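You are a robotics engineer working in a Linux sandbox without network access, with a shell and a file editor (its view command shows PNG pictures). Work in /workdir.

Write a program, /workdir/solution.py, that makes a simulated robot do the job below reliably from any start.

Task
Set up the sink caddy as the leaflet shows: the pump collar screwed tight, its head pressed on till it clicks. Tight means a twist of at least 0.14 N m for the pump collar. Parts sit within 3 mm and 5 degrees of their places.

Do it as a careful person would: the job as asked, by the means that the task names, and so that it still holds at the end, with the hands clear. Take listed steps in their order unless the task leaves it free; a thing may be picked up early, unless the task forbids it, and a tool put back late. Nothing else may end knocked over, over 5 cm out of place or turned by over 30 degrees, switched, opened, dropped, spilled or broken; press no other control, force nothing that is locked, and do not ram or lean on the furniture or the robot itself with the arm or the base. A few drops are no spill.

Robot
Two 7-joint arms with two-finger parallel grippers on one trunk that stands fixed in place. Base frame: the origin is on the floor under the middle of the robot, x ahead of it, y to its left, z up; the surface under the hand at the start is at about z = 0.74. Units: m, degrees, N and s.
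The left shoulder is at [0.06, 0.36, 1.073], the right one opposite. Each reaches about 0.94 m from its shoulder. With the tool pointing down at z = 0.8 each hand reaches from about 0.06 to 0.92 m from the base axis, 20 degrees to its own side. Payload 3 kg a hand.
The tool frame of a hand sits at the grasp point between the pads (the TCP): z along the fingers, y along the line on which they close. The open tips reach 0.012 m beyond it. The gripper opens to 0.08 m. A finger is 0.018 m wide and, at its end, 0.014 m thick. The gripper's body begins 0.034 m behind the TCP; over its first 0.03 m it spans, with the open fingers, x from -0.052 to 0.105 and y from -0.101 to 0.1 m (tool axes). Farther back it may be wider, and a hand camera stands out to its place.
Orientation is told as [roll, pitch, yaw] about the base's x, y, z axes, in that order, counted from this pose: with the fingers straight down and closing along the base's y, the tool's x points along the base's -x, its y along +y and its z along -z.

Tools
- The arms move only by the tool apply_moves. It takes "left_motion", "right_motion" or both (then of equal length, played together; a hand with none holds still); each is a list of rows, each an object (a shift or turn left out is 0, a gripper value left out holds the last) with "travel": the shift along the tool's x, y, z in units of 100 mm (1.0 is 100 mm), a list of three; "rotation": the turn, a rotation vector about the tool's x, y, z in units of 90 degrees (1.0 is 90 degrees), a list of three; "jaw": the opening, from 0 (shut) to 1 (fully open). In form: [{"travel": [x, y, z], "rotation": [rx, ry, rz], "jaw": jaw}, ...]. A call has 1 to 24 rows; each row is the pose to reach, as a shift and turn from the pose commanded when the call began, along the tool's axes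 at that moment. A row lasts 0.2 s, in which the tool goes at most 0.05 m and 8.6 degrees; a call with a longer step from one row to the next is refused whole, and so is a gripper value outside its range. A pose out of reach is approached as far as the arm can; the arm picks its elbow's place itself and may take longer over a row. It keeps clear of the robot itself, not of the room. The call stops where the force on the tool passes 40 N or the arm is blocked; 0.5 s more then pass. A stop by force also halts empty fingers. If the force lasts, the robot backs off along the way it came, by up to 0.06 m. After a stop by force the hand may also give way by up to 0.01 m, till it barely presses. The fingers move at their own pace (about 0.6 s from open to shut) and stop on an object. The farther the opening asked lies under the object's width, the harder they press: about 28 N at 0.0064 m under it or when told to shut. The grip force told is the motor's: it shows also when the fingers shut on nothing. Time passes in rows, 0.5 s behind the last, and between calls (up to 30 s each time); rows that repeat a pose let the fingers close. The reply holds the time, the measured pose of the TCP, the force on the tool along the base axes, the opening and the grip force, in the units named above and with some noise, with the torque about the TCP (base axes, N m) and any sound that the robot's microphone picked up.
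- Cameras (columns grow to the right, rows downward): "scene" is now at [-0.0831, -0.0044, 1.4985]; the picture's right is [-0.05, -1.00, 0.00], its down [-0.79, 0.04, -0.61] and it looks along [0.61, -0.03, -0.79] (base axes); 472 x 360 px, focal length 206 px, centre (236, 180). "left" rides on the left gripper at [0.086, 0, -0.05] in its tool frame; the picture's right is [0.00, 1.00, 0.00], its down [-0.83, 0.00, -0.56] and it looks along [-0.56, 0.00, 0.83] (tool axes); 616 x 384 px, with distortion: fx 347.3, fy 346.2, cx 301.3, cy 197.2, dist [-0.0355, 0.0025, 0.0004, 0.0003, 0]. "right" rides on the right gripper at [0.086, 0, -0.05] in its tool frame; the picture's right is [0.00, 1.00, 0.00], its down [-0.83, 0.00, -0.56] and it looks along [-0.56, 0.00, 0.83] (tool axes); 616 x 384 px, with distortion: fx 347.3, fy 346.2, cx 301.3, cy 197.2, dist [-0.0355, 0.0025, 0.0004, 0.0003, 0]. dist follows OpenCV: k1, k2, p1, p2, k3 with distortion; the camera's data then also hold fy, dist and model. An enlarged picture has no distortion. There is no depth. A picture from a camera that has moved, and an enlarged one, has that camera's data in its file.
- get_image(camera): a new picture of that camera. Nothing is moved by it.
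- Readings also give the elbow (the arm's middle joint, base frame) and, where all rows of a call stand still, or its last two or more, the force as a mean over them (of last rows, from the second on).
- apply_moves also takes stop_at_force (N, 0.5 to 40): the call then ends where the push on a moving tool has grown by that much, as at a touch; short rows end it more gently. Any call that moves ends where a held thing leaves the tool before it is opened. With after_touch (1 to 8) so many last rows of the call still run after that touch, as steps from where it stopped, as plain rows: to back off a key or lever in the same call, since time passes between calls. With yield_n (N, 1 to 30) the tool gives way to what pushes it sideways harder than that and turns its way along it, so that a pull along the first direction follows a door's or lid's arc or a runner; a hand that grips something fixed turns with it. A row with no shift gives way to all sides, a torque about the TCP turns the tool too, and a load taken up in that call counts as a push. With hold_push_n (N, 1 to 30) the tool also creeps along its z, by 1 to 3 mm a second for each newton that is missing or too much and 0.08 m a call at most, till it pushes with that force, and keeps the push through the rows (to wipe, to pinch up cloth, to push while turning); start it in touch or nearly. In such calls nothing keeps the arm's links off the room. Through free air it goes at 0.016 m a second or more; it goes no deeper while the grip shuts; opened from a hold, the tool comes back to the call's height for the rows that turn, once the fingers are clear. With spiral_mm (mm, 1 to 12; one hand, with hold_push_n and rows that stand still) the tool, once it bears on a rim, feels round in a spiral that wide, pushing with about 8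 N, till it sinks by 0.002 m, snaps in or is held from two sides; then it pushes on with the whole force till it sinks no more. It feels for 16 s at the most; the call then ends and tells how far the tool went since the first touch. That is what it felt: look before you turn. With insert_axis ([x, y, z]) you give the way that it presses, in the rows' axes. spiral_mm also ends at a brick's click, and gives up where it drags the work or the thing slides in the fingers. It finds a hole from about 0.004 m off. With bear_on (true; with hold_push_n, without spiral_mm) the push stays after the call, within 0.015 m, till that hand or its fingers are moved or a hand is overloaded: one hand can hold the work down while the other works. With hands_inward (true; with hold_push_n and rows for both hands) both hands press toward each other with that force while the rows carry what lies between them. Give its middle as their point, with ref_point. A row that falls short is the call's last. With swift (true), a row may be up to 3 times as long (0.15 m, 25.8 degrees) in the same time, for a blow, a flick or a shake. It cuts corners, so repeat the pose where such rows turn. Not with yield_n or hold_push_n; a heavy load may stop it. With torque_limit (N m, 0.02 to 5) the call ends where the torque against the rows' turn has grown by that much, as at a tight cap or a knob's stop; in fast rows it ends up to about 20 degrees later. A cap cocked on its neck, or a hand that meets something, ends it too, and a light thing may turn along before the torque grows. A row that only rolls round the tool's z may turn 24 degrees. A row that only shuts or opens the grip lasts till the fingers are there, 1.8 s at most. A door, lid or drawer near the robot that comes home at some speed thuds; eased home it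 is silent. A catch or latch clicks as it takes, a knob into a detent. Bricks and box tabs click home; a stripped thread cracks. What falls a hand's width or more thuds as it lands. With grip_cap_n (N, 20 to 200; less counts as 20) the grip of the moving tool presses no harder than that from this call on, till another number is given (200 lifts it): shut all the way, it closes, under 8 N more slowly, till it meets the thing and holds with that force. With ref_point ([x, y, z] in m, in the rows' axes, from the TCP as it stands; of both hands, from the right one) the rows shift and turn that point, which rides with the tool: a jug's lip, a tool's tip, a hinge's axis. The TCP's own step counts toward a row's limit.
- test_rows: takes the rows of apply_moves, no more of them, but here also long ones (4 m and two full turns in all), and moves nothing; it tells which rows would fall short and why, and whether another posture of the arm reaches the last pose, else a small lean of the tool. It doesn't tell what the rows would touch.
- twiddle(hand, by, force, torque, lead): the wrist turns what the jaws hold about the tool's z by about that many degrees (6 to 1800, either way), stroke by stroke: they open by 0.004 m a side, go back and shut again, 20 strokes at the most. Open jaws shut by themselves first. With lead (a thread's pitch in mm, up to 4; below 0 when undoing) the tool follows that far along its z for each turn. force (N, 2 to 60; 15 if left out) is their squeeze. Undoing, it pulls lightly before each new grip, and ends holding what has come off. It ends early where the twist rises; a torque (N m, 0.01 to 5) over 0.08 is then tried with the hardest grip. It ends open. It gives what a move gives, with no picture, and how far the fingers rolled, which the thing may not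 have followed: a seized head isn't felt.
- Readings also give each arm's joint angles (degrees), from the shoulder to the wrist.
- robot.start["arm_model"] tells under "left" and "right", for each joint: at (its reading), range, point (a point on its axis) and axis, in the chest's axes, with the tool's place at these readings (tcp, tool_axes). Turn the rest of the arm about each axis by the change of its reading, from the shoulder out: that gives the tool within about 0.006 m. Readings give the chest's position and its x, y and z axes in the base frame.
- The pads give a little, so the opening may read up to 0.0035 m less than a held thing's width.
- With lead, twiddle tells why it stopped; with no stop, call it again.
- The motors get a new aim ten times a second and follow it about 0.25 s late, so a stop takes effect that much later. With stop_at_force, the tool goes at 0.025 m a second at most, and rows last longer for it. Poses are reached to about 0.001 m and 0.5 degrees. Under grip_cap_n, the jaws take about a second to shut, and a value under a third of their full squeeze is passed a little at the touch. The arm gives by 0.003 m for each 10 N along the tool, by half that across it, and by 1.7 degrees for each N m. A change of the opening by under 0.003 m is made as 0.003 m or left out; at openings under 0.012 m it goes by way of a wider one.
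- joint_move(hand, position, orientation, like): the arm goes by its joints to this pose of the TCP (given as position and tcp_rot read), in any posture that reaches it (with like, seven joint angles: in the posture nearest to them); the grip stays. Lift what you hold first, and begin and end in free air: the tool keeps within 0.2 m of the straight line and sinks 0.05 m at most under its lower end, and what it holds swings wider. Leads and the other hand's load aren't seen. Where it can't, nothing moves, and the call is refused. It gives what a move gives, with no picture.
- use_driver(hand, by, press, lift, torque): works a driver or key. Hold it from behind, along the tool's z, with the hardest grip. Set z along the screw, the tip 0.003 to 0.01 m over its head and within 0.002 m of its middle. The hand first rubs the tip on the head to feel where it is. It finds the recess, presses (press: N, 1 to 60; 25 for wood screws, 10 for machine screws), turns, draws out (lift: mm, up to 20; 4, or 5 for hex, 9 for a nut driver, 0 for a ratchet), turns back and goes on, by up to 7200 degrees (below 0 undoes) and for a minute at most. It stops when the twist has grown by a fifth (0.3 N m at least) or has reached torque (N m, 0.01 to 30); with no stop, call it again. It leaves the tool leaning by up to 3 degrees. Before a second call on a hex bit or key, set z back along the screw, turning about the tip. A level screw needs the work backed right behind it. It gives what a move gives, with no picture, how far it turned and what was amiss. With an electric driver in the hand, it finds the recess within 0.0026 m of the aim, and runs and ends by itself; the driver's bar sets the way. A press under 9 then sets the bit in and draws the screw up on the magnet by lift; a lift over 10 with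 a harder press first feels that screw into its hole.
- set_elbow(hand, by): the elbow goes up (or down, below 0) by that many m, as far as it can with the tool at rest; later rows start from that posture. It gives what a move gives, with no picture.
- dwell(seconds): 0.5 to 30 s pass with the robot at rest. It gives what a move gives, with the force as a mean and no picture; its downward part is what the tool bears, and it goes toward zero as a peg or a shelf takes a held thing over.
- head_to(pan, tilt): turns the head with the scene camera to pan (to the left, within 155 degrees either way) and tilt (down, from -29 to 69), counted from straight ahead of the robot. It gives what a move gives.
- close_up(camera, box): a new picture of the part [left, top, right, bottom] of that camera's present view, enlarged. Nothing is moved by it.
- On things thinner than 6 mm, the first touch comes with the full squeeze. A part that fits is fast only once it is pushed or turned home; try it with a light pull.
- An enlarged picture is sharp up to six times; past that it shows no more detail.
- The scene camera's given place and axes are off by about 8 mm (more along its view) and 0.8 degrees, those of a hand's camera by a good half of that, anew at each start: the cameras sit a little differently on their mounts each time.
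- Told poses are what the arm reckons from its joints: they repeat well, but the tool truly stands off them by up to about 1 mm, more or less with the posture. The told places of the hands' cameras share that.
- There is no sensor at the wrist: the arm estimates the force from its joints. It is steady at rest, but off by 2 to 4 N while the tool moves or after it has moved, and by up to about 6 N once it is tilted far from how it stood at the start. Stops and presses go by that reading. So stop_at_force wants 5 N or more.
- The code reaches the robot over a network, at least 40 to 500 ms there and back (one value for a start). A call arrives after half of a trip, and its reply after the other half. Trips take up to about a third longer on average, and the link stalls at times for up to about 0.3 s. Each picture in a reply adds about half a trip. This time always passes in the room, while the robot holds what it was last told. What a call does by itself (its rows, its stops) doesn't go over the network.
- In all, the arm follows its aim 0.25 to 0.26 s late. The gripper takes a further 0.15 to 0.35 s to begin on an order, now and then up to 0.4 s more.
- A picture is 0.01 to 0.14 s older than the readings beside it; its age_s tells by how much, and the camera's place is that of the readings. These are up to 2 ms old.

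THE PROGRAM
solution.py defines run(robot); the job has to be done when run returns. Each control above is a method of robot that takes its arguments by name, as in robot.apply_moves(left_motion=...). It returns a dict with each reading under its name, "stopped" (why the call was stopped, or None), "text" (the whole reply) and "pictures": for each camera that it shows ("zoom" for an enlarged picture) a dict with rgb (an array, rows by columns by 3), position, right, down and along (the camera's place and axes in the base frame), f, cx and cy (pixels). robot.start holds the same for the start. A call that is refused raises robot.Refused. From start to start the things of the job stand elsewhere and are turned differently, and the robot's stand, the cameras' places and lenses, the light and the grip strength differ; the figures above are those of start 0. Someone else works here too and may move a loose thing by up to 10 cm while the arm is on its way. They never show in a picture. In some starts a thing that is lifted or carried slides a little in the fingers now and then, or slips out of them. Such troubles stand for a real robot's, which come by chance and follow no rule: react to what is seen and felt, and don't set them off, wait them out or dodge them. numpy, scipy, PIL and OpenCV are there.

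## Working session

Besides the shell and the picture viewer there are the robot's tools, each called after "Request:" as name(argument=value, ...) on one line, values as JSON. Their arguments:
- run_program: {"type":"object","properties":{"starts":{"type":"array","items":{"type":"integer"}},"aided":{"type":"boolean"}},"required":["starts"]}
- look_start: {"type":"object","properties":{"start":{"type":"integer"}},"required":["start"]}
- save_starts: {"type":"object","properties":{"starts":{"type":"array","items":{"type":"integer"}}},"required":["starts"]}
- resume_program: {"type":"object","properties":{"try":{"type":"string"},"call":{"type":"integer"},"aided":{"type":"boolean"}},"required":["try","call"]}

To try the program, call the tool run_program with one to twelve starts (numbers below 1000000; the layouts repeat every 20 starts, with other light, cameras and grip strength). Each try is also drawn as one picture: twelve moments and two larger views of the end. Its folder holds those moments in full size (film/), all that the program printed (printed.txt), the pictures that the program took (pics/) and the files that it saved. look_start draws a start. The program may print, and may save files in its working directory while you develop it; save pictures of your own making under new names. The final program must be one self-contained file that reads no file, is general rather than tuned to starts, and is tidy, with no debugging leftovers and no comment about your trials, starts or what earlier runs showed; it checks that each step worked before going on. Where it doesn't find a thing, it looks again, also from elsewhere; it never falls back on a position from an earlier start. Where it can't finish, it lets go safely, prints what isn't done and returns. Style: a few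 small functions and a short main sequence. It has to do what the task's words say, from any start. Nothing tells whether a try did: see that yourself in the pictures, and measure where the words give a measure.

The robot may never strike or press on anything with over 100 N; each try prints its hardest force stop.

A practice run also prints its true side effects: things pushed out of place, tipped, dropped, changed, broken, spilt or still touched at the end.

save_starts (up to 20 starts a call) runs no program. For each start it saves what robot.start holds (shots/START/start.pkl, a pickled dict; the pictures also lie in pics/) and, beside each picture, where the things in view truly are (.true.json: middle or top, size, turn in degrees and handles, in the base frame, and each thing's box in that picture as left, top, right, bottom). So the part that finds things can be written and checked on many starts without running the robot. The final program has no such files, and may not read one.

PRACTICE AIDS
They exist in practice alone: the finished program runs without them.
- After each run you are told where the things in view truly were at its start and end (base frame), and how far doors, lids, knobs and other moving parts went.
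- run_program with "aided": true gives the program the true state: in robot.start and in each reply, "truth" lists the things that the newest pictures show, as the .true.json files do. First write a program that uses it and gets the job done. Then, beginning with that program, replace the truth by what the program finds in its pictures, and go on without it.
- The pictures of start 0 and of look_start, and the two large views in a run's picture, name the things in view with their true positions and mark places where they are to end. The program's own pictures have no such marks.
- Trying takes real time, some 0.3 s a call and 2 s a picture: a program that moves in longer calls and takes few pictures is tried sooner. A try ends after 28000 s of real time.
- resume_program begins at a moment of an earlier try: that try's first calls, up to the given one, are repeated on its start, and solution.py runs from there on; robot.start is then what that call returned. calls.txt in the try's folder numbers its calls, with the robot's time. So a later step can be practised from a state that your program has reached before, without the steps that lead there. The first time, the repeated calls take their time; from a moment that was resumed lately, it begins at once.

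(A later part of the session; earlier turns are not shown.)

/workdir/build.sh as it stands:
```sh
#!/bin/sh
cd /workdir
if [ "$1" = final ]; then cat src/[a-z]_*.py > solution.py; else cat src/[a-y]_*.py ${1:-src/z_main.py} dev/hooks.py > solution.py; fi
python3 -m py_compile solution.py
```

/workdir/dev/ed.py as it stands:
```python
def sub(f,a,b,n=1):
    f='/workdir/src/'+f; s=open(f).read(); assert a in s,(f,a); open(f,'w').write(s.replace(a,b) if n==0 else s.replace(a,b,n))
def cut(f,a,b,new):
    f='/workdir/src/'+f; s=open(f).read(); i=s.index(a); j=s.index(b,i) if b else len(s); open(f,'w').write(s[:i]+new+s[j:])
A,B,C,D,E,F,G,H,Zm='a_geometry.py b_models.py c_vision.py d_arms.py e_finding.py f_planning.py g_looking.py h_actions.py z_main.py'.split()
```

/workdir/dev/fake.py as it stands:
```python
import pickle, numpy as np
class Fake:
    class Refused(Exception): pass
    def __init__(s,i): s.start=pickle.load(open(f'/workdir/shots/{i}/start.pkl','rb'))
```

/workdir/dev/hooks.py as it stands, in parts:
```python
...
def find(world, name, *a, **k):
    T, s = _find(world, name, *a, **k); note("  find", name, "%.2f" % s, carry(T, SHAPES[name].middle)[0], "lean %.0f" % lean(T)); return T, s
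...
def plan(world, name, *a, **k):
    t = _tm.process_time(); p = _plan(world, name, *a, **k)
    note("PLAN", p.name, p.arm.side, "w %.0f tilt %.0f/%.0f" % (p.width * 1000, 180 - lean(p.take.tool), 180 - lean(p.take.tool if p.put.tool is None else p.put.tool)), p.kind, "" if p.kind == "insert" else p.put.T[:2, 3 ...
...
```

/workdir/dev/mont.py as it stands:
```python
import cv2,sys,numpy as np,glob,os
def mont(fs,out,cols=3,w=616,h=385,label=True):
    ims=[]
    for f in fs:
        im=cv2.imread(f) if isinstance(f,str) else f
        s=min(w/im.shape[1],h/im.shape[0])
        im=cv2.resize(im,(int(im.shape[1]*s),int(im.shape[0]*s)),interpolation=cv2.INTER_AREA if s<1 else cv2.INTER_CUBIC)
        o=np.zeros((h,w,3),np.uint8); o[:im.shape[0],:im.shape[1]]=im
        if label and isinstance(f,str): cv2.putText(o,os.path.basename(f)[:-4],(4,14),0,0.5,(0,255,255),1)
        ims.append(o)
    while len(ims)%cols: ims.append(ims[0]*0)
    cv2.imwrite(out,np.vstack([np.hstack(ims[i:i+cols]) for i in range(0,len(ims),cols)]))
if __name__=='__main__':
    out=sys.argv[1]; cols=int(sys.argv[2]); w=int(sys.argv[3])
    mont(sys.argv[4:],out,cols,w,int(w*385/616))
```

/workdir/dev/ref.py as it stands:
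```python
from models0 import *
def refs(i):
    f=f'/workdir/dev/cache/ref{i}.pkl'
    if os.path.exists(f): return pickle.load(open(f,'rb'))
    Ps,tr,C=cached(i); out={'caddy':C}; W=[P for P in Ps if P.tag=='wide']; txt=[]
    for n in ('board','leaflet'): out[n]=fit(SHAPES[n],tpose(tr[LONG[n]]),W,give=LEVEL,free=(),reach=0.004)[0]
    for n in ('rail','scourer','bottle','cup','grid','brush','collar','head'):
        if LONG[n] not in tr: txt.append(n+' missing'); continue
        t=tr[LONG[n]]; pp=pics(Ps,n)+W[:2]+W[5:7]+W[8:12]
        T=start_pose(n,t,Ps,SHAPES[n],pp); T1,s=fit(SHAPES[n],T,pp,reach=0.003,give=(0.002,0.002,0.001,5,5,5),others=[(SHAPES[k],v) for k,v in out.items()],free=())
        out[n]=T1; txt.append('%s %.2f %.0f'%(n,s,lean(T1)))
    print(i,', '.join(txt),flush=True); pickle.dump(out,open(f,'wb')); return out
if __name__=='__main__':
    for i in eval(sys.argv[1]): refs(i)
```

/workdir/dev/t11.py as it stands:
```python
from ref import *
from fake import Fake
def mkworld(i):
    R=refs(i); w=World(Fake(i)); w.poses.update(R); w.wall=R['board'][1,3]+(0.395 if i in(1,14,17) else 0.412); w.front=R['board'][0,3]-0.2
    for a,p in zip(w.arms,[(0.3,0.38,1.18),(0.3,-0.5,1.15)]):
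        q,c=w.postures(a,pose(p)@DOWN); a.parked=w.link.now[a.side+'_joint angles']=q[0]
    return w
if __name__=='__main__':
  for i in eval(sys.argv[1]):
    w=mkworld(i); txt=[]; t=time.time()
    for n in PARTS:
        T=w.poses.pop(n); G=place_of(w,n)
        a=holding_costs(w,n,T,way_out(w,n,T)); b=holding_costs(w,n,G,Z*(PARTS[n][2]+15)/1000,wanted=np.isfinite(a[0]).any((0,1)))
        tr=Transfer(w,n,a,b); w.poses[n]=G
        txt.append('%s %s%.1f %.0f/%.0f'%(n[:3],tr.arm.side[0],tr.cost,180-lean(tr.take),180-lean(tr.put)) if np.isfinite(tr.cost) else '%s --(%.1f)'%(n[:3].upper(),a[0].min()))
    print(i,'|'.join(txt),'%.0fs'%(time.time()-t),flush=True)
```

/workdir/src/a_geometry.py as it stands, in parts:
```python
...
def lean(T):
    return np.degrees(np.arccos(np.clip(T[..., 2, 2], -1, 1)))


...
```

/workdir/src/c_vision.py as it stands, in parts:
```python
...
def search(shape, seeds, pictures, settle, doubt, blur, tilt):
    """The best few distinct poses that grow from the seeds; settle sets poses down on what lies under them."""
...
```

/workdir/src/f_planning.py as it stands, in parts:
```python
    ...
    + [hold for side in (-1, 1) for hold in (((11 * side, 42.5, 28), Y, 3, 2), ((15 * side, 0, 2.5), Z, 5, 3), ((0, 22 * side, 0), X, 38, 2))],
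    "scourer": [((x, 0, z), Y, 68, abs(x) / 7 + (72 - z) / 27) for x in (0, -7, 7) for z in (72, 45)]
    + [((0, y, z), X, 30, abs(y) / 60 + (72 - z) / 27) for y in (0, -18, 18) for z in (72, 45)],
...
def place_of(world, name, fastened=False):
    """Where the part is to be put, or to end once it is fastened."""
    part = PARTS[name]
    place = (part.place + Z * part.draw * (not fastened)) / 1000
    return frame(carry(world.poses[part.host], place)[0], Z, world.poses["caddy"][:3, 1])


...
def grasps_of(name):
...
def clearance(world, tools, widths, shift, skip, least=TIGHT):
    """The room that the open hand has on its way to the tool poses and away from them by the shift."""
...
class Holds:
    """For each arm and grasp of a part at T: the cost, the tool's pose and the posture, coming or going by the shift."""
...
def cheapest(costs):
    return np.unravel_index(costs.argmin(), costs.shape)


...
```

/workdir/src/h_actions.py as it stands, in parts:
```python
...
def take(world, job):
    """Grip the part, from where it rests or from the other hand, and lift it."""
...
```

Request:
resume_program(try="029_start69", call=511)

```text
start 69: the program ran to its end; ended at 1260 s after 265 calls; force stops 1, the hardest at 40 N; side effects: none; picture: runs/031_start69/film.png
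truly, at the start (base frame, m): sink caddy middle [0.681, -0.11, 0.757], turned -93.0 degrees; cloth rail middle [0.755, 0.33, 0.822], turned 0.0 degrees; drip grid middle [0.596, 0.472, 0.767], turned 119.0 degrees; pink scourer middle [0.655, 0.345, 0.797], turned -90.0 degrees; brush cup middle [0.582, 0.193, 0.767], turned 47.0 degrees; palm brush middle [0.722, 0.118, 0.79], turned 76.0 degrees; amber bottle middle [0.845, 0.363, 0.789], turned -173.0 degrees; pump collar middle [0.816, 0.041, 0.756], turned 71.0 degrees; pump head middle [0.804, 0.153, 0.751], turned -121.0 degrees; caddy parts board middle [0.685, 0.25, 0.789], turned -90.0 degrees
truly, at the end (base frame, m): sink caddy middle [0.681, -0.11, 0.757], turned -93.0 degrees; cloth rail middle [0.755, 0.33, 0.822], turned 0.0 degrees; drip grid middle [0.671, -0.109, 0.775], turned 87.0 degrees; pink scourer middle [0.531, -0.294, 0.785], turned -121.0 degrees; brush cup middle [0.582, 0.193, 0.767], turned 47.0 degrees; palm brush middle [0.722, 0.118, 0.79], turned 76.0 degrees; amber bottle middle [0.675, -0.029, 0.803], turned -92.0 degrees; pump collar middle [0.675, -0.029, 0.826], turned -150.0 degrees; pump head middle [0.66, -0.028, 0.882], turned -93.0 degrees
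one 42:10!40 N 43:9 41:0L 41:0 41:0 41:0 41:0 41:0 41:0 41:0 41:0 41:0 41:0 41:0 41:0 41:0 41:0 41:0 41:0 41:0 41:0 41:0
steps 43:12 56:2L 41:0 41:0 41:0 41:0 41:0 41:0 41:0 41:0 41:0 41:0 41:0 41:0 41:0 41:0 41:0 41:0 41:0 41:0 41:0 41:0
edge 43:8 43:8 41:0 41:0 41:0 41:0 41:0 41:0 41:0 41:0 41:0 41:0 41:0 41:0 41:0 41:0 41:0 41:0 41:0 41:0 41:0 41:0
```

```bash
cd /workdir; cat > dev/x_sponge.py <<'E'
import numpy as np
from scipy.spatial.transform import Rotation as Ro
def run(robot):
    now=dict(robot.start); rng=np.random.default_rng(1)
    rot=lambda: Ro.from_euler("xyz",now["right_tcp_rot"],degrees=True).as_matrix()@np.diag([-1.,1,-1])
    def call(rows,**k):
        r=robot.apply_moves(right_motion=rows,**k); now.update(r); s=str(r["stopped"])
        return "" if r["stopped"] is None else "!"+s[s.find("limit at")+9:].split()[0] if "limit" in s else "L" if "left the" in s else "?"
    P=lambda: np.array(now["right_position"])
    def where():
        t=[t for t in robot.get_image(camera="right")["truth"] if "scourer" in t["name"]][0]; return np.array(t["centre"]),t["yaw"]
    def to(p,R):
        d=rot().T@(p-P())*10; w=Ro.from_matrix(rot().T@R).as_rotvec(degrees=True)/90; n=int(max(np.linalg.norm(d)/0.25,np.linalg.norm(w)*90/7))+1
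        call([dict(travel=list(d*(i+1)/n),rotation=list(w*(i+1)/n)) for i in range(n)])
    def shut(widths): return call([dict(jaw=w/80) for w in widths])
    home,R0=P(),rot(); c0,y0=where(); c,y=c0,y0; up=np.array([0,0,0.045])
    ways={"one":[40.8],"steps":list(np.linspace(68,40.8,8))}; out={k:[] for k in ways}; moved={k:[] for k in ways}
    for n in range(45):
        for k,widths in ways.items():
            s=shut(widths); now.update(robot.dwell(seconds=0.5)); w,f=now["right_gripper_width"],now["right_finger_force"]
            s+="/"+shut([80]); out[k].append("%.0f%s"%(f,s.rstrip("/")))
            c1,y1=where(); moved[k].append((1000*np.linalg.norm(c1-c),abs((y1-y+180)%360-180))); far=np.linalg.norm(c1-c)>0.004 or abs((y1-y+180)%360-180)>5; c,y=c1,y1
            if abs(c[2]-c0[2])>0.004 or np.linalg.norm(c-c0)>0.09: print("lost at",n,k,c); break
            Q=Ro.from_euler("z",(y-y0+90)%180-90,degrees=True).as_matrix(); p=c+Q@(home-c0)+rng.uniform(-1,1,3)*0.0007
            if far: to(P()+up,rot()); to(p+up,Q@R0)
            to(p,Q@R0)
        else: continue
        break
    for k in out: print(k," ".join(out[k]),"| moved",np.round(np.mean(moved[k],0),1),np.round(np.max(moved[k],0),1))
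E
cp dev/x_sponge.py solution.py
```

```text
(no output)
```

Request:
resume_program(try="029_start69", call=511, aided=true)

```text
start 69: the program ran to its end; ended at 954 s after 15 calls; force stops 1, the hardest at 40 N; side effects: sc scourer on the floor; picture: runs/032_start69/film.png
truly, at the start (base frame, m): sink caddy middle [0.681, -0.11, 0.757], turned -93.0 degrees; cloth rail middle [0.755, 0.33, 0.822], turned 0.0 degrees; drip grid middle [0.596, 0.472, 0.767], turned 119.0 degrees; pink scourer middle [0.655, 0.345, 0.797], turned -90.0 degrees; brush cup middle [0.582, 0.193, 0.767], turned 47.0 degrees; palm brush middle [0.722, 0.118, 0.79], turned 76.0 degrees; amber bottle middle [0.845, 0.363, 0.789], turned -173.0 degrees; pump collar middle [0.816, 0.041, 0.756], turned 71.0 degrees; pump head middle [0.804, 0.153, 0.751], turned -121.0 degrees; caddy parts board middle [0.685, 0.25, 0.789], turned -90.0 degrees
truly, at the end (base frame, m): sink caddy middle [0.681, -0.11, 0.757], turned -93.0 degrees; cloth rail middle [0.755, 0.33, 0.822], turned 0.0 degrees; drip grid middle [0.671, -0.109, 0.775], turned 87.0 degrees; brush cup middle [0.582, 0.193, 0.767], turned 47.0 degrees; palm brush middle [0.722, 0.118, 0.79], turned 76.0 degrees; amber bottle middle [0.675, -0.029, 0.803], turned -92.0 degrees; pump collar middle [0.675, -0.029, 0.826], turned -150.0 degrees; pump head middle [0.66, -0.028, 0.882], turned -93.0 degrees
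lost at 1 one [ 0.027 -0.399  0.015]
one 9 0L | moved [476.4  42. ] [952.8  84. ]
steps 9 | moved [3. 0.] [3. 0.]
```

```bash
cd /workdir; ./build.sh final; tail -16 runs/032_start69/calls.txt; ls runs/032_start69/pics runs/032_start69/film; python3 dev/mont.py m.png 2 616 $(ls runs/032_start69/pics/*.png | tail -4)
```

```text
511 940.8 s apply_moves
512 940.8 s get_image
513 942.2 s apply_moves
514 943.3 s dwell
515 944.5 s apply_moves
516 944.5 s get_image
517 945.3 s apply_moves
518 948.0 s apply_moves
519 948.8 s dwell
520 949.9 s apply_moves
521 950.0 s get_image
522 950.8 s apply_moves
523 952.0 s apply_moves
524 953.0 s dwell
525 954.2 s apply_moves
526 954.3 s get_image
runs/032_start69/film:
00_938s.png
01_938s.png
02_938s.png
03_938s.png
04_938s.png
05_938s.png
06_954s.png
07_954s.png
08_954s.png
09_954s.png
10_954s.png
11_954s.png

runs/032_start69/pics:
557_right.json
557_right.png
561_right.json
561_right.png
566_right.json
566_right.png
571_right.json
571_right.png
```

View /workdir/m.png

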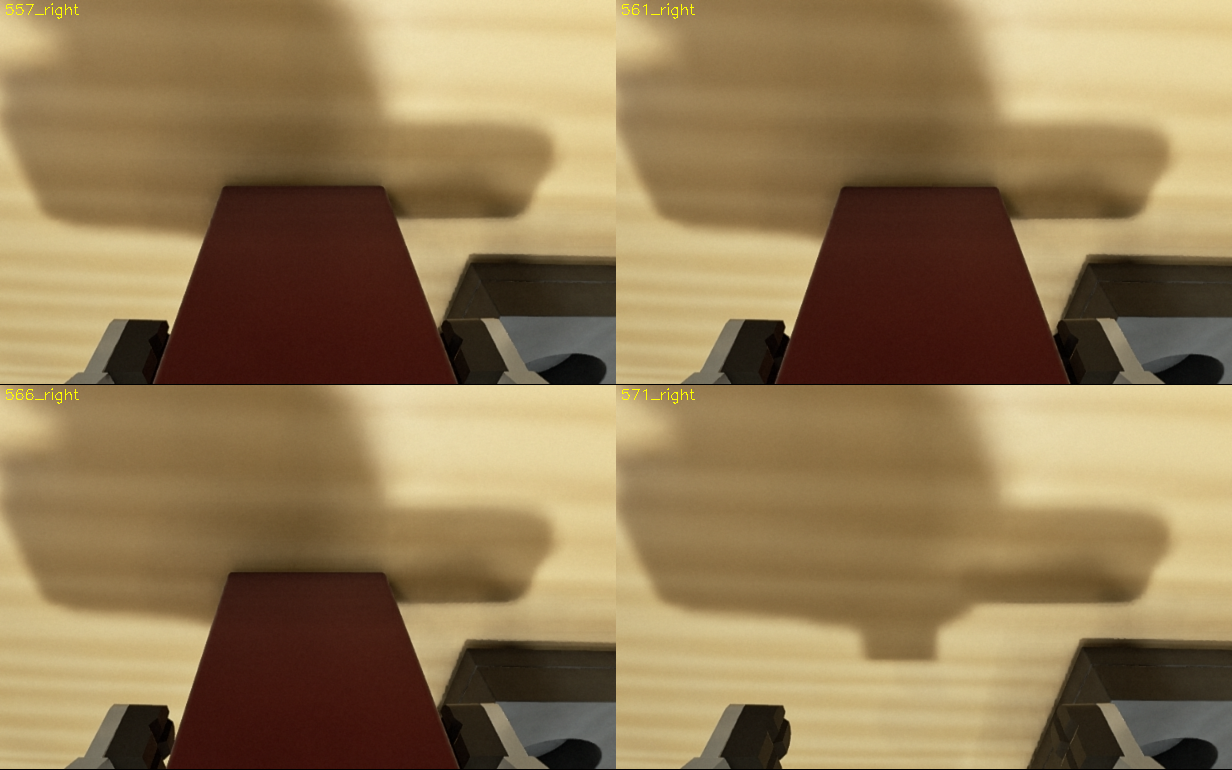

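```bash
cd /workdir; python3 - <<'E'
s=open('dev/x_sponge.py').read()
s=s.replace('''    def shut(widths): return call([dict(jaw=w/80) for w in widths])''','''    trace=[]
    def shut(widths):
        s=""; trace.clear()
        for w in widths: s+=call([dict(jaw=w/80)]); trace.append("%.0f:%.1f:%.1f"%(w,1000*now["right_gripper_width"],now["right_finger_force"]))
        if len(widths)>1 and (n<2 or s): print(n,s," ".join(trace))
        return s''')
s=s.replace('''ways={"one":[40.8],"steps":list(np.linspace(68,40.8,8))}''','''ways={"steps":list(np.linspace(68,40.8,8))}''').replace("range(45)","range(50)")
open('dev/x_sponge.py','w').write(s)
E
cp dev/x_sponge.py solution.py
```

```text
(no output)
```

Request:
resume_program(try="029_start69", call=511, aided=true)

```text
start 69: the program ran to its end; ended at 1606 s after 590 calls; force stops 19, the hardest at 40 N; side effects: none; picture: runs/033_start69/film.png
truly, at the start (base frame, m): sink caddy middle [0.681, -0.11, 0.757], turned -93.0 degrees; cloth rail middle [0.755, 0.33, 0.822], turned 0.0 degrees; drip grid middle [0.596, 0.472, 0.767], turned 119.0 degrees; pink scourer middle [0.655, 0.345, 0.797], turned -90.0 degrees; brush cup middle [0.582, 0.193, 0.767], turned 47.0 degrees; palm brush middle [0.722, 0.118, 0.79], turned 76.0 degrees; amber bottle middle [0.845, 0.363, 0.789], turned -173.0 degrees; pump collar middle [0.816, 0.041, 0.756], turned 71.0 degrees; pump head middle [0.804, 0.153, 0.751], turned -121.0 degrees; caddy parts board middle [0.685, 0.25, 0.789], turned -90.0 degrees
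truly, at the end (base frame, m): sink caddy middle [0.681, -0.11, 0.757], turned -93.0 degrees; cloth rail middle [0.755, 0.33, 0.822], turned 0.0 degrees; drip grid middle [0.671, -0.109, 0.775], turned 87.0 degrees; pink scourer middle [0.489, -0.31, 0.785], turned 177.0 degrees; brush cup middle [0.582, 0.193, 0.767], turned 47.0 degrees; palm brush middle [0.722, 0.118, 0.79], turned 76.0 degrees; amber bottle middle [0.675, -0.029, 0.803], turned -92.0 degrees; pump collar middle [0.675, -0.029, 0.826], turned -150.0 degrees; pump head middle [0.66, -0.028, 0.882], turned -93.0 degrees
:3.9 49:49.0:5.1 45:46.0:5.2 41:41.4:10.6
29 LLLL 68:68.0:0.4 64:62.7:1.6 60:60.4:2.0 56:56.2:6.0 52:53.2:3.0 49:47.9:5.4 45:45.6:6.6 41:42.2:9.2
30 LLLL 68:68.0:0.0 64:62.7:2.3 60:60.8:4.1 56:56.2:6.1 52:52.8:3.1 49:49.8:4.9 45:45.6:6.6 41:42.2:9.9
31 LLLLL 68:68.0:0.1 64:64.2:0.5 60:58.9:2.8 56:55.5:2.2 52:52.8:5.0 49:41.8:10.3 45:46.0:3.1 41:42.9:8.5
32 LLLLLL 68:67.6:0.4 64:63.5:2.3 60:59.7:1.4 56:56.6:1.5 52:62.3:0.3 49:49.4:4.5 45:46.4:6.4 41:42.9:7.7
33 LLLL 68:67.6:0.7 64:63.5:2.8 60:60.0:2.5 56:55.9:2.9 52:52.8:3.1 49:48.3:5.3 45:46.4:6.2 41:42.2:9.1
34 LLL!40 68:68.0:0.1 64:62.3:1.6 60:60.0:1.9 56:55.9:5.9 52:51.7:4.1 49:49.4:5.3 45:46.4:5.2 41:41.4:10.8
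35 LLLLL 68:67.6:0.2 64:63.8:1.9 60:59.3:3.2 56:56.2:4.5 52:52.1:3.8 49:48.3:4.7 45:45.6:5.9 41:42.6:9.3
36 LLLL 68:68.0:0.4 64:62.7:1.4 60:61.6:6.8 56:55.5:2.8 52:52.4:4.3 49:48.6:5.5 45:46.4:6.2 41:41.0:11.0
37 LLL 68:68.0:0.7 64:62.7:2.0 60:60.4:3.5 56:55.9:3.4 52:53.6:3.3 49:49.4:4.9 45:46.0:6.8 41:41.8:9.7
38 LLLLL 68:67.6:0.1 64:63.1:0.9 60:61.2:1.4 56:58.1:4.8 52:52.4:3.3 49:50.2:4.7 45:46.4:6.2 41:42.6:9.2
39 LLLL 68:68.0:0.1 64:64.2:0.8 60:59.7:4.1 56:55.9:2.7 52:53.6:3.0 49:49.4:4.7 45:38.8:14.6 41:42.9:8.9
40 LLLL 68:68.0:0.9 64:62.7:1.7 60:60.4:3.6 56:55.1:3.0 52:52.8:3.4 49:48.6:2.7 45:54.0:0.2 41:42.6:10.3
41 LLLLL!40 68:68.0:0.1 64:64.6:1.1 60:59.7:3.0 56:56.2:2.2 52:52.1:4.4 49:42.6:13.6 45:46.7:5.7 41:41.4:11.3
42 LLLL 68:68.0:0.6 64:62.7:1.9 60:60.4:2.3 56:55.9:0.6 52:54.0:6.5 49:47.9:6.1 45:42.9:30.2 41:42.6:9.5
43 LLLL 68:67.6:0.6 64:63.1:1.6 60:59.7:1.8 56:55.5:2.7 52:52.4:3.3 49:49.8:7.6 45:45.2:7.1 41:43.3:8.6
44 LLLLLL 68:67.6:0.0 64:63.5:1.5 60:60.0:2.3 56:56.6:4.1 52:53.6:3.7 49:50.2:4.3 45:44.1:7.7 41:42.2:9.7
45 LLLLL 68:68.0:0.3 64:62.7:1.5 60:60.0:3.0 56:55.9:3.9 52:52.8:3.2 49:49.8:3.1 45:45.2:4.5 41:42.9:8.7
46 LLLL!40L 68:68.0:0.3 64:63.5:1.8 60:59.7:3.7 56:56.6:1.8 52:44.8:8.2 49:42.2:12.9 45:46.4:6.8 41:43.3:8.2
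47 LLLL 68:68.0:0.9 64:63.5:2.2 60:60.4:4.3 56:55.5:4.3 52:52.4:3.4 49:47.9:5.3 45:46.4:6.0 41:43.3:13.4
lost at 47 steps [ 0.489 -0.31   0.785]
steps 20LLL!40L 9LL!40 9LLLLLL 8LLLLL!40 9LLL!40L 14LLL 12LLLL!40L 9LLLLL 9LLLLL 10LLLLL!40 8LLLL!40 10LLLL 9LLLLL 9LLLLLL 10LLLL!40 9LLLL!40L 9LLLLL 9LLLLL 9LLLL 9LLLLL 10LLLLL 10LLL!40 10LLLLL!40 9LLLL 9LLLLL 13LLLL!40L 11LL!40LL 9LLLLL 8LLL!40L 9LLLL 10LLLL 10LLLLL 10LLLLLL 10LLLL 13LLL!40 9LLLLL 8LLLL 12LLL 9LLLLL 9LLLL 9LLLL 10LLLLL!40 10LLLL 9LLLL 10LLLLLL 9LLLLL 9LLLL!40L 10LLLL | moved [2.4 0.3] [6. 3.]
```

```bash
cd /workdir; ./build.sh final; cd dev; export OPENBLAS_NUM_THREADS=1; cat > t92.py <<'E'
from t11 import *
import sys
extra=float(sys.argv[2])
HOLDS['scourer']=[(m,c,w,r+extra*(w==68)) for m,c,w,r in HOLDS['scourer']]
for i in eval(sys.argv[1]):
    w=mkworld(i); t=time.time()
    for n in ('bottle','collar','head','grid'): w.poses[n]=place_of(w,n,True); w.placed.append(n)
    g=grasps_of('scourer'); last=Holds(w,'scourer',place_of(w,'scourer'),0.052*Z,g); txt=[]
    for wd in (0.03,0.068):
        c=np.where(np.isclose(g.widths,wd),last.costs,np.inf); k=cheapest(c); T=last.tools[k]
        txt.append('w%d %.1f %s tilt %.0f r%.0f'%(1000*wd,c[k],'lr'[k[0]],180-lean(T),1000*clearance(w,T[None],wd,0.052*Z,('scourer',))[0]))
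    for k in range(4):
        p=plan(w,'scourer'); h=p.take
        txt.append('%s w%.0f %.0f/%.0f r%.0f/%.0f %s'%(p.arm.side[0],1000*p.width,180-lean(p.take.tool),180-lean(p.put.tool),1000*clearance(w,h.tool[None],p.width,h.shift,(p.name,))[0],1000*clearance(w,p.put.tool[None],p.width,p.put.shift,(p.name,))[0],p.kind[:3]+str(round(lean(p.put.T)))+str(np.round(1000*(inv(p.put.T)@p.put.tool)[:3,3]).astype(int).tolist()))); w.poses[p.name]=p.put.T
        if p.kind=='insert': break
    print(i,' | '.join(txt),'%.0fs'%(time.time()-t),flush=True)
E
(timeout 550 python3 t92.py "range(0,20,2)" 8 > /tmp/a.txt 2>&1 &  timeout 550 python3 t92.py "range(1,20,2)" 8 > /tmp/b.txt 2>&1; wait); cat /tmp/a.txt /tmp/b.txt | sort -n
```

```text
0 w30 1.0 r tilt 45 r12 | w68 4.3 r tilt 0 r12 | r w30 1/0 r12/12 set0[0, 0, 72] | r w30 30/30 r12/7 ins0[0, 18, 72] 5s
1 w30 1.1 r tilt 30 r7 | w68 4.2 r tilt 0 r12 | r w30 30/30 r12/12 set0[0, 0, 72] | r w30 30/30 r12/7 ins0[0, 18, 72] 4s
2 w30 1.0 r tilt 45 r12 | w68 4.2 r tilt 0 r12 | r w30 0/0 r12/12 set0[0, 0, 72] | r w30 30/30 r12/7 ins0[0, 18, 72] 4s
3 w30 1.2 r tilt 30 r7 | w68 4.3 r tilt 0 r12 | r w30 15/15 r12/12 set0[0, 0, 72] | r w30 30/30 r12/7 ins0[0, 18, 72] 3s
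4 w30 1.0 r tilt 45 r12 | w68 4.2 r tilt 0 r12 | r w30 0/0 r12/12 set0[0, 0, 72] | r w30 30/30 r12/7 ins0[0, 18, 72] 2s
5 w30 1.0 r tilt 45 r12 | w68 4.2 r tilt 0 r12 | r w30 0/0 r12/12 set0[0, 0, 72] | r w30 30/30 r12/7 ins0[0, 18, 72] 2s
6 w30 1.0 r tilt 45 r12 | w68 4.3 r tilt 0 r12 | l w30 0/0 r12/12 set0[0, 0, 72] | r w30 30/30 r12/7 ins0[0, 18, 72] 3s
7 w30 1.0 r tilt 45 r12 | w68 4.3 r tilt 0 r12 | r w30 0/0 r12/12 set0[0, 0, 72] | r w30 30/30 r12/7 ins0[0, 18, 72] 2s
8 w30 0.9 r tilt 45 r12 | w68 4.2 r tilt 0 r12 | r w30 0/0 r12/12 set0[0, 0, 72] | r w30 30/30 r12/7 ins0[0, 18, 72] 2s
9 w30 3.7 r tilt 75 r5 | w68 4.3 r tilt 0 r12 | l w30 0/0 r12/12 set0[0, 0, 72] | r w30 75/75 r12/5 ins0[0, -18, 72] 18s
10 w30 1.0 r tilt 45 r12 | w68 4.3 r tilt 0 r12 | l w30 0/0 r12/12 set0[0, 0, 72] | r w30 30/30 r12/7 ins0[0, 18, 72] 4s
11 w30 1.0 r tilt 45 r12 | w68 4.2 r tilt 0 r12 | r w30 1/0 r12/12 set0[0, 0, 72] | r w30 30/30 r12/7 ins0[0, 18, 72] 4s
12 w30 1.0 r tilt 45 r12 | w68 4.2 r tilt 0 r12 | r w30 1/0 r12/12 set0[0, 0, 72] | r w30 30/30 r12/7 ins0[0, 18, 72] 5s
13 w30 1.2 r tilt 30 r7 | w68 4.3 r tilt 0 r12 | r w30 15/15 r12/12 set0[0, 0, 72] | r w30 30/30 r12/7 ins0[0, 18, 72] 5s
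14 w30 1.0 r tilt 45 r12 | w68 4.4 r tilt 0 r12 | r w30 0/0 r12/12 set0[0, 0, 72] | r w30 30/30 r12/7 ins0[0, 18, 72] 4s
15 w30 1.0 r tilt 45 r12 | w68 4.3 r tilt 0 r12 | r w30 0/0 r9/12 set0[0, 0, 72] | r w30 30/30 r12/7 ins0[0, 18, 72] 3s
16 w30 1.0 r tilt 45 r12 | w68 4.3 r tilt 0 r12 | r w30 15/15 r12/12 set0[0, 0, 72] | r w30 30/30 r12/7 ins0[0, 18, 72] 4s
17 w30 1.0 r tilt 45 r12 | w68 4.2 r tilt 0 r12 | r w30 0/0 r12/12 set0[0, 0, 72] | r w30 30/30 r12/7 ins0[0, 18, 72] 3s
18 w30 1.0 r tilt 45 r12 | w68 4.2 r tilt 0 r12 | r w30 0/0 r12/12 set0[0, 0, 72] | r w30 30/30 r12/7 ins0[0, 18, 72] 5s
19 w30 1.2 r tilt 30 r7 | w68 4.3 r tilt 0 r12 | r w30 30/30 r12/12 set0[0, 0, 72] | r w30 30/30 r12/7 ins0[0, 18, 72] 3s
```

```bash
cd /workdir/dev; export OPENBLAS_NUM_THREADS=1; python3 - <<'E'
from ed import *
cut(F,'    "scourer": [((x, 0, z), Y, 68','    "cup":','''    "scourer": [((0, y, z), X, 30, abs(y) / 60 + (72 - z) / 27) for y in (0, -18, 18) for z in (72, 45)]
    + [((x, 0, z), Y, 68, 4 + abs(x) / 7 + (72 - z) / 27) for x in (0, -7, 7) for z in (72, 45)],     # held edge to edge, it may spring out
''')
import glob,re
for f in sorted(glob.glob('/workdir/src/*.py')):
    s=open(f).read().strip('\n')+'\n'
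    open(f,'w').write(s if 'a_geo' in f else '\n\n'+s)
E
(timeout 550 python3 t92.py "range(0,20,2)" 0 > /tmp/a.txt 2>&1 &  timeout 550 python3 t92.py "range(1,20,2)" 0 > /tmp/b.txt 2>&1; wait); cat /tmp/a.txt /tmp/b.txt | sort -n | cut -d'|' -f1,3- | sed -e 's/ w30 [0-9.]* r tilt.*r[0-9]* | \([lr] w30 [0-9/]* r[0-9/]* set\)/ \1/' | cut -c1-120
cd ..; ./build.sh final; wc solution.py; python3 -m pyflakes solution.py 2>&1 | head; python3 - <<'E'
import ast,re,collections
s=open('/workdir/solution.py').read(); t=ast.parse(s)
names=collections.Counter(re.findall(r'[A-Za-z_]\w*',s))
defs=[n.name for n in ast.walk(t) if isinstance(n,(ast.FunctionDef,ast.ClassDef))]+[x.id for n in t.body if isinstance(n,ast.Assign) for tg in n.targets for x in ast.walk(tg) if isinstance(x,ast.Name)]+[(a.asname or a.name) for n in t.body if isinstance(n,(ast.Import,ast.ImportFrom)) for a in n.names]
print('unused',[d for d in defs if names[d]<2 and not d.startswith('__')])
print('longest fn',sorted([(n.end_lineno-n.lineno+1,n.name) for n in ast.walk(t) if isinstance(n,ast.FunctionDef)])[-6:])
print('long lines',[(i+1,len(l)) for i,l in enumerate(s.split('\n')) if len(l)>145])
print('3 blanks',s.count('\n\n\n\n'),[ (i+1,l.strip()[:70]) for i,l in enumerate(s.split('\n')) if re.search(r'\bopen\(|truth|print\(|pickle|trial|debug|\brun \d|start \d',l)])
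E
```

```text
0 r w30 1/0 r12/12 set0[0, 0, 72] | r w30 30/30 r12/7 ins0[0, 18, 72] 5s
1 r w30 30/30 r12/12 set0[0, 0, 72] | r w30 30/30 r12/7 ins0[0, 18, 72] 4s
2 r w30 0/0 r12/12 set0[0, 0, 72] | r w30 30/30 r12/7 ins0[0, 18, 72] 5s
3 r w30 15/15 r12/12 set0[0, 0, 72] | r w30 30/30 r12/7 ins0[0, 18, 72] 3s
4 r w30 0/0 r12/12 set0[0, 0, 72] | r w30 30/30 r12/7 ins0[0, 18, 72] 4s
5 r w30 0/0 r12/12 set0[0, 0, 72] | r w30 30/30 r12/7 ins0[0, 18, 72] 3s
6 l w30 0/0 r12/12 set0[0, 0, 72] | r w30 30/30 r12/7 ins0[0, 18, 72] 4s
7 r w30 0/0 r12/12 set0[0, 0, 72] | r w30 30/30 r12/7 ins0[0, 18, 72] 4s
8 r w30 0/0 r12/12 set0[0, 0, 72] | r w30 30/30 r12/7 ins0[0, 18, 72] 3s
9 l w30 15/15 r12/12 set0[0, -18, 72] | r w68 0/0 r12/12 ins0[0, 0, 72] 11s
10 l w30 0/0 r12/12 set0[0, 0, 72] | r w30 30/30 r12/7 ins0[0, 18, 72] 5s
11 r w30 1/0 r12/12 set0[0, 0, 72] | r w30 30/30 r12/7 ins0[0, 18, 72] 5s
12 r w30 1/0 r12/12 set0[0, 0, 72] | r w30 30/30 r12/7 ins0[0, 18, 72] 5s
13 r w30 15/15 r12/12 set0[0, 0, 72] | r w30 30/30 r12/7 ins0[0, 18, 72] 5s
14 r w30 0/0 r12/12 set0[0, 0, 72] | r w30 30/30 r12/7 ins0[0, 18, 72] 4s
15 r w30 0/0 r9/12 set0[0, 0, 72] | r w30 30/30 r12/7 ins0[0, 18, 72] 3s
16 r w30 15/15 r12/12 set0[0, 0, 72] | r w30 30/30 r12/7 ins0[0, 18, 72] 4s
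17 r w30 0/0 r12/12 set0[0, 0, 72] | r w30 30/30 r12/7 ins0[0, 18, 72] 3s
18 r w30 0/0 r12/12 set0[0, 0, 72] | r w30 30/30 r12/7 ins0[0, 18, 72] 5s
19 r w30 30/30 r12/12 set0[0, 0, 72] | r w30 30/30 r12/7 ins0[0, 18, 72] 4s
  2149  14310 112532 solution.py
python3.13: No module named pyflakes
unused []
longest fn [(22, 'likeness'), (22, 'line_up'), (22, 'weigh_up'), (23, 'find'), (23, 'match_edges'), (24, 'take_stock')]
long lines [(315, 164), (987, 147), (1178, 147), (1951, 150)]
3 blanks 0 [(2128, 'print("not done:", ", ".join(unfinished(world)))'), (2145, 'print(trouble)')]
```

```bash
cd /workdir; rm -rf bak/src12; cp -r src bak/src12; cp solution.py bak/solution_final12.py; md5sum solution.py
```

```text
9e4fe772e3eb5b2a72fb3bc93817880c  solution.py
```

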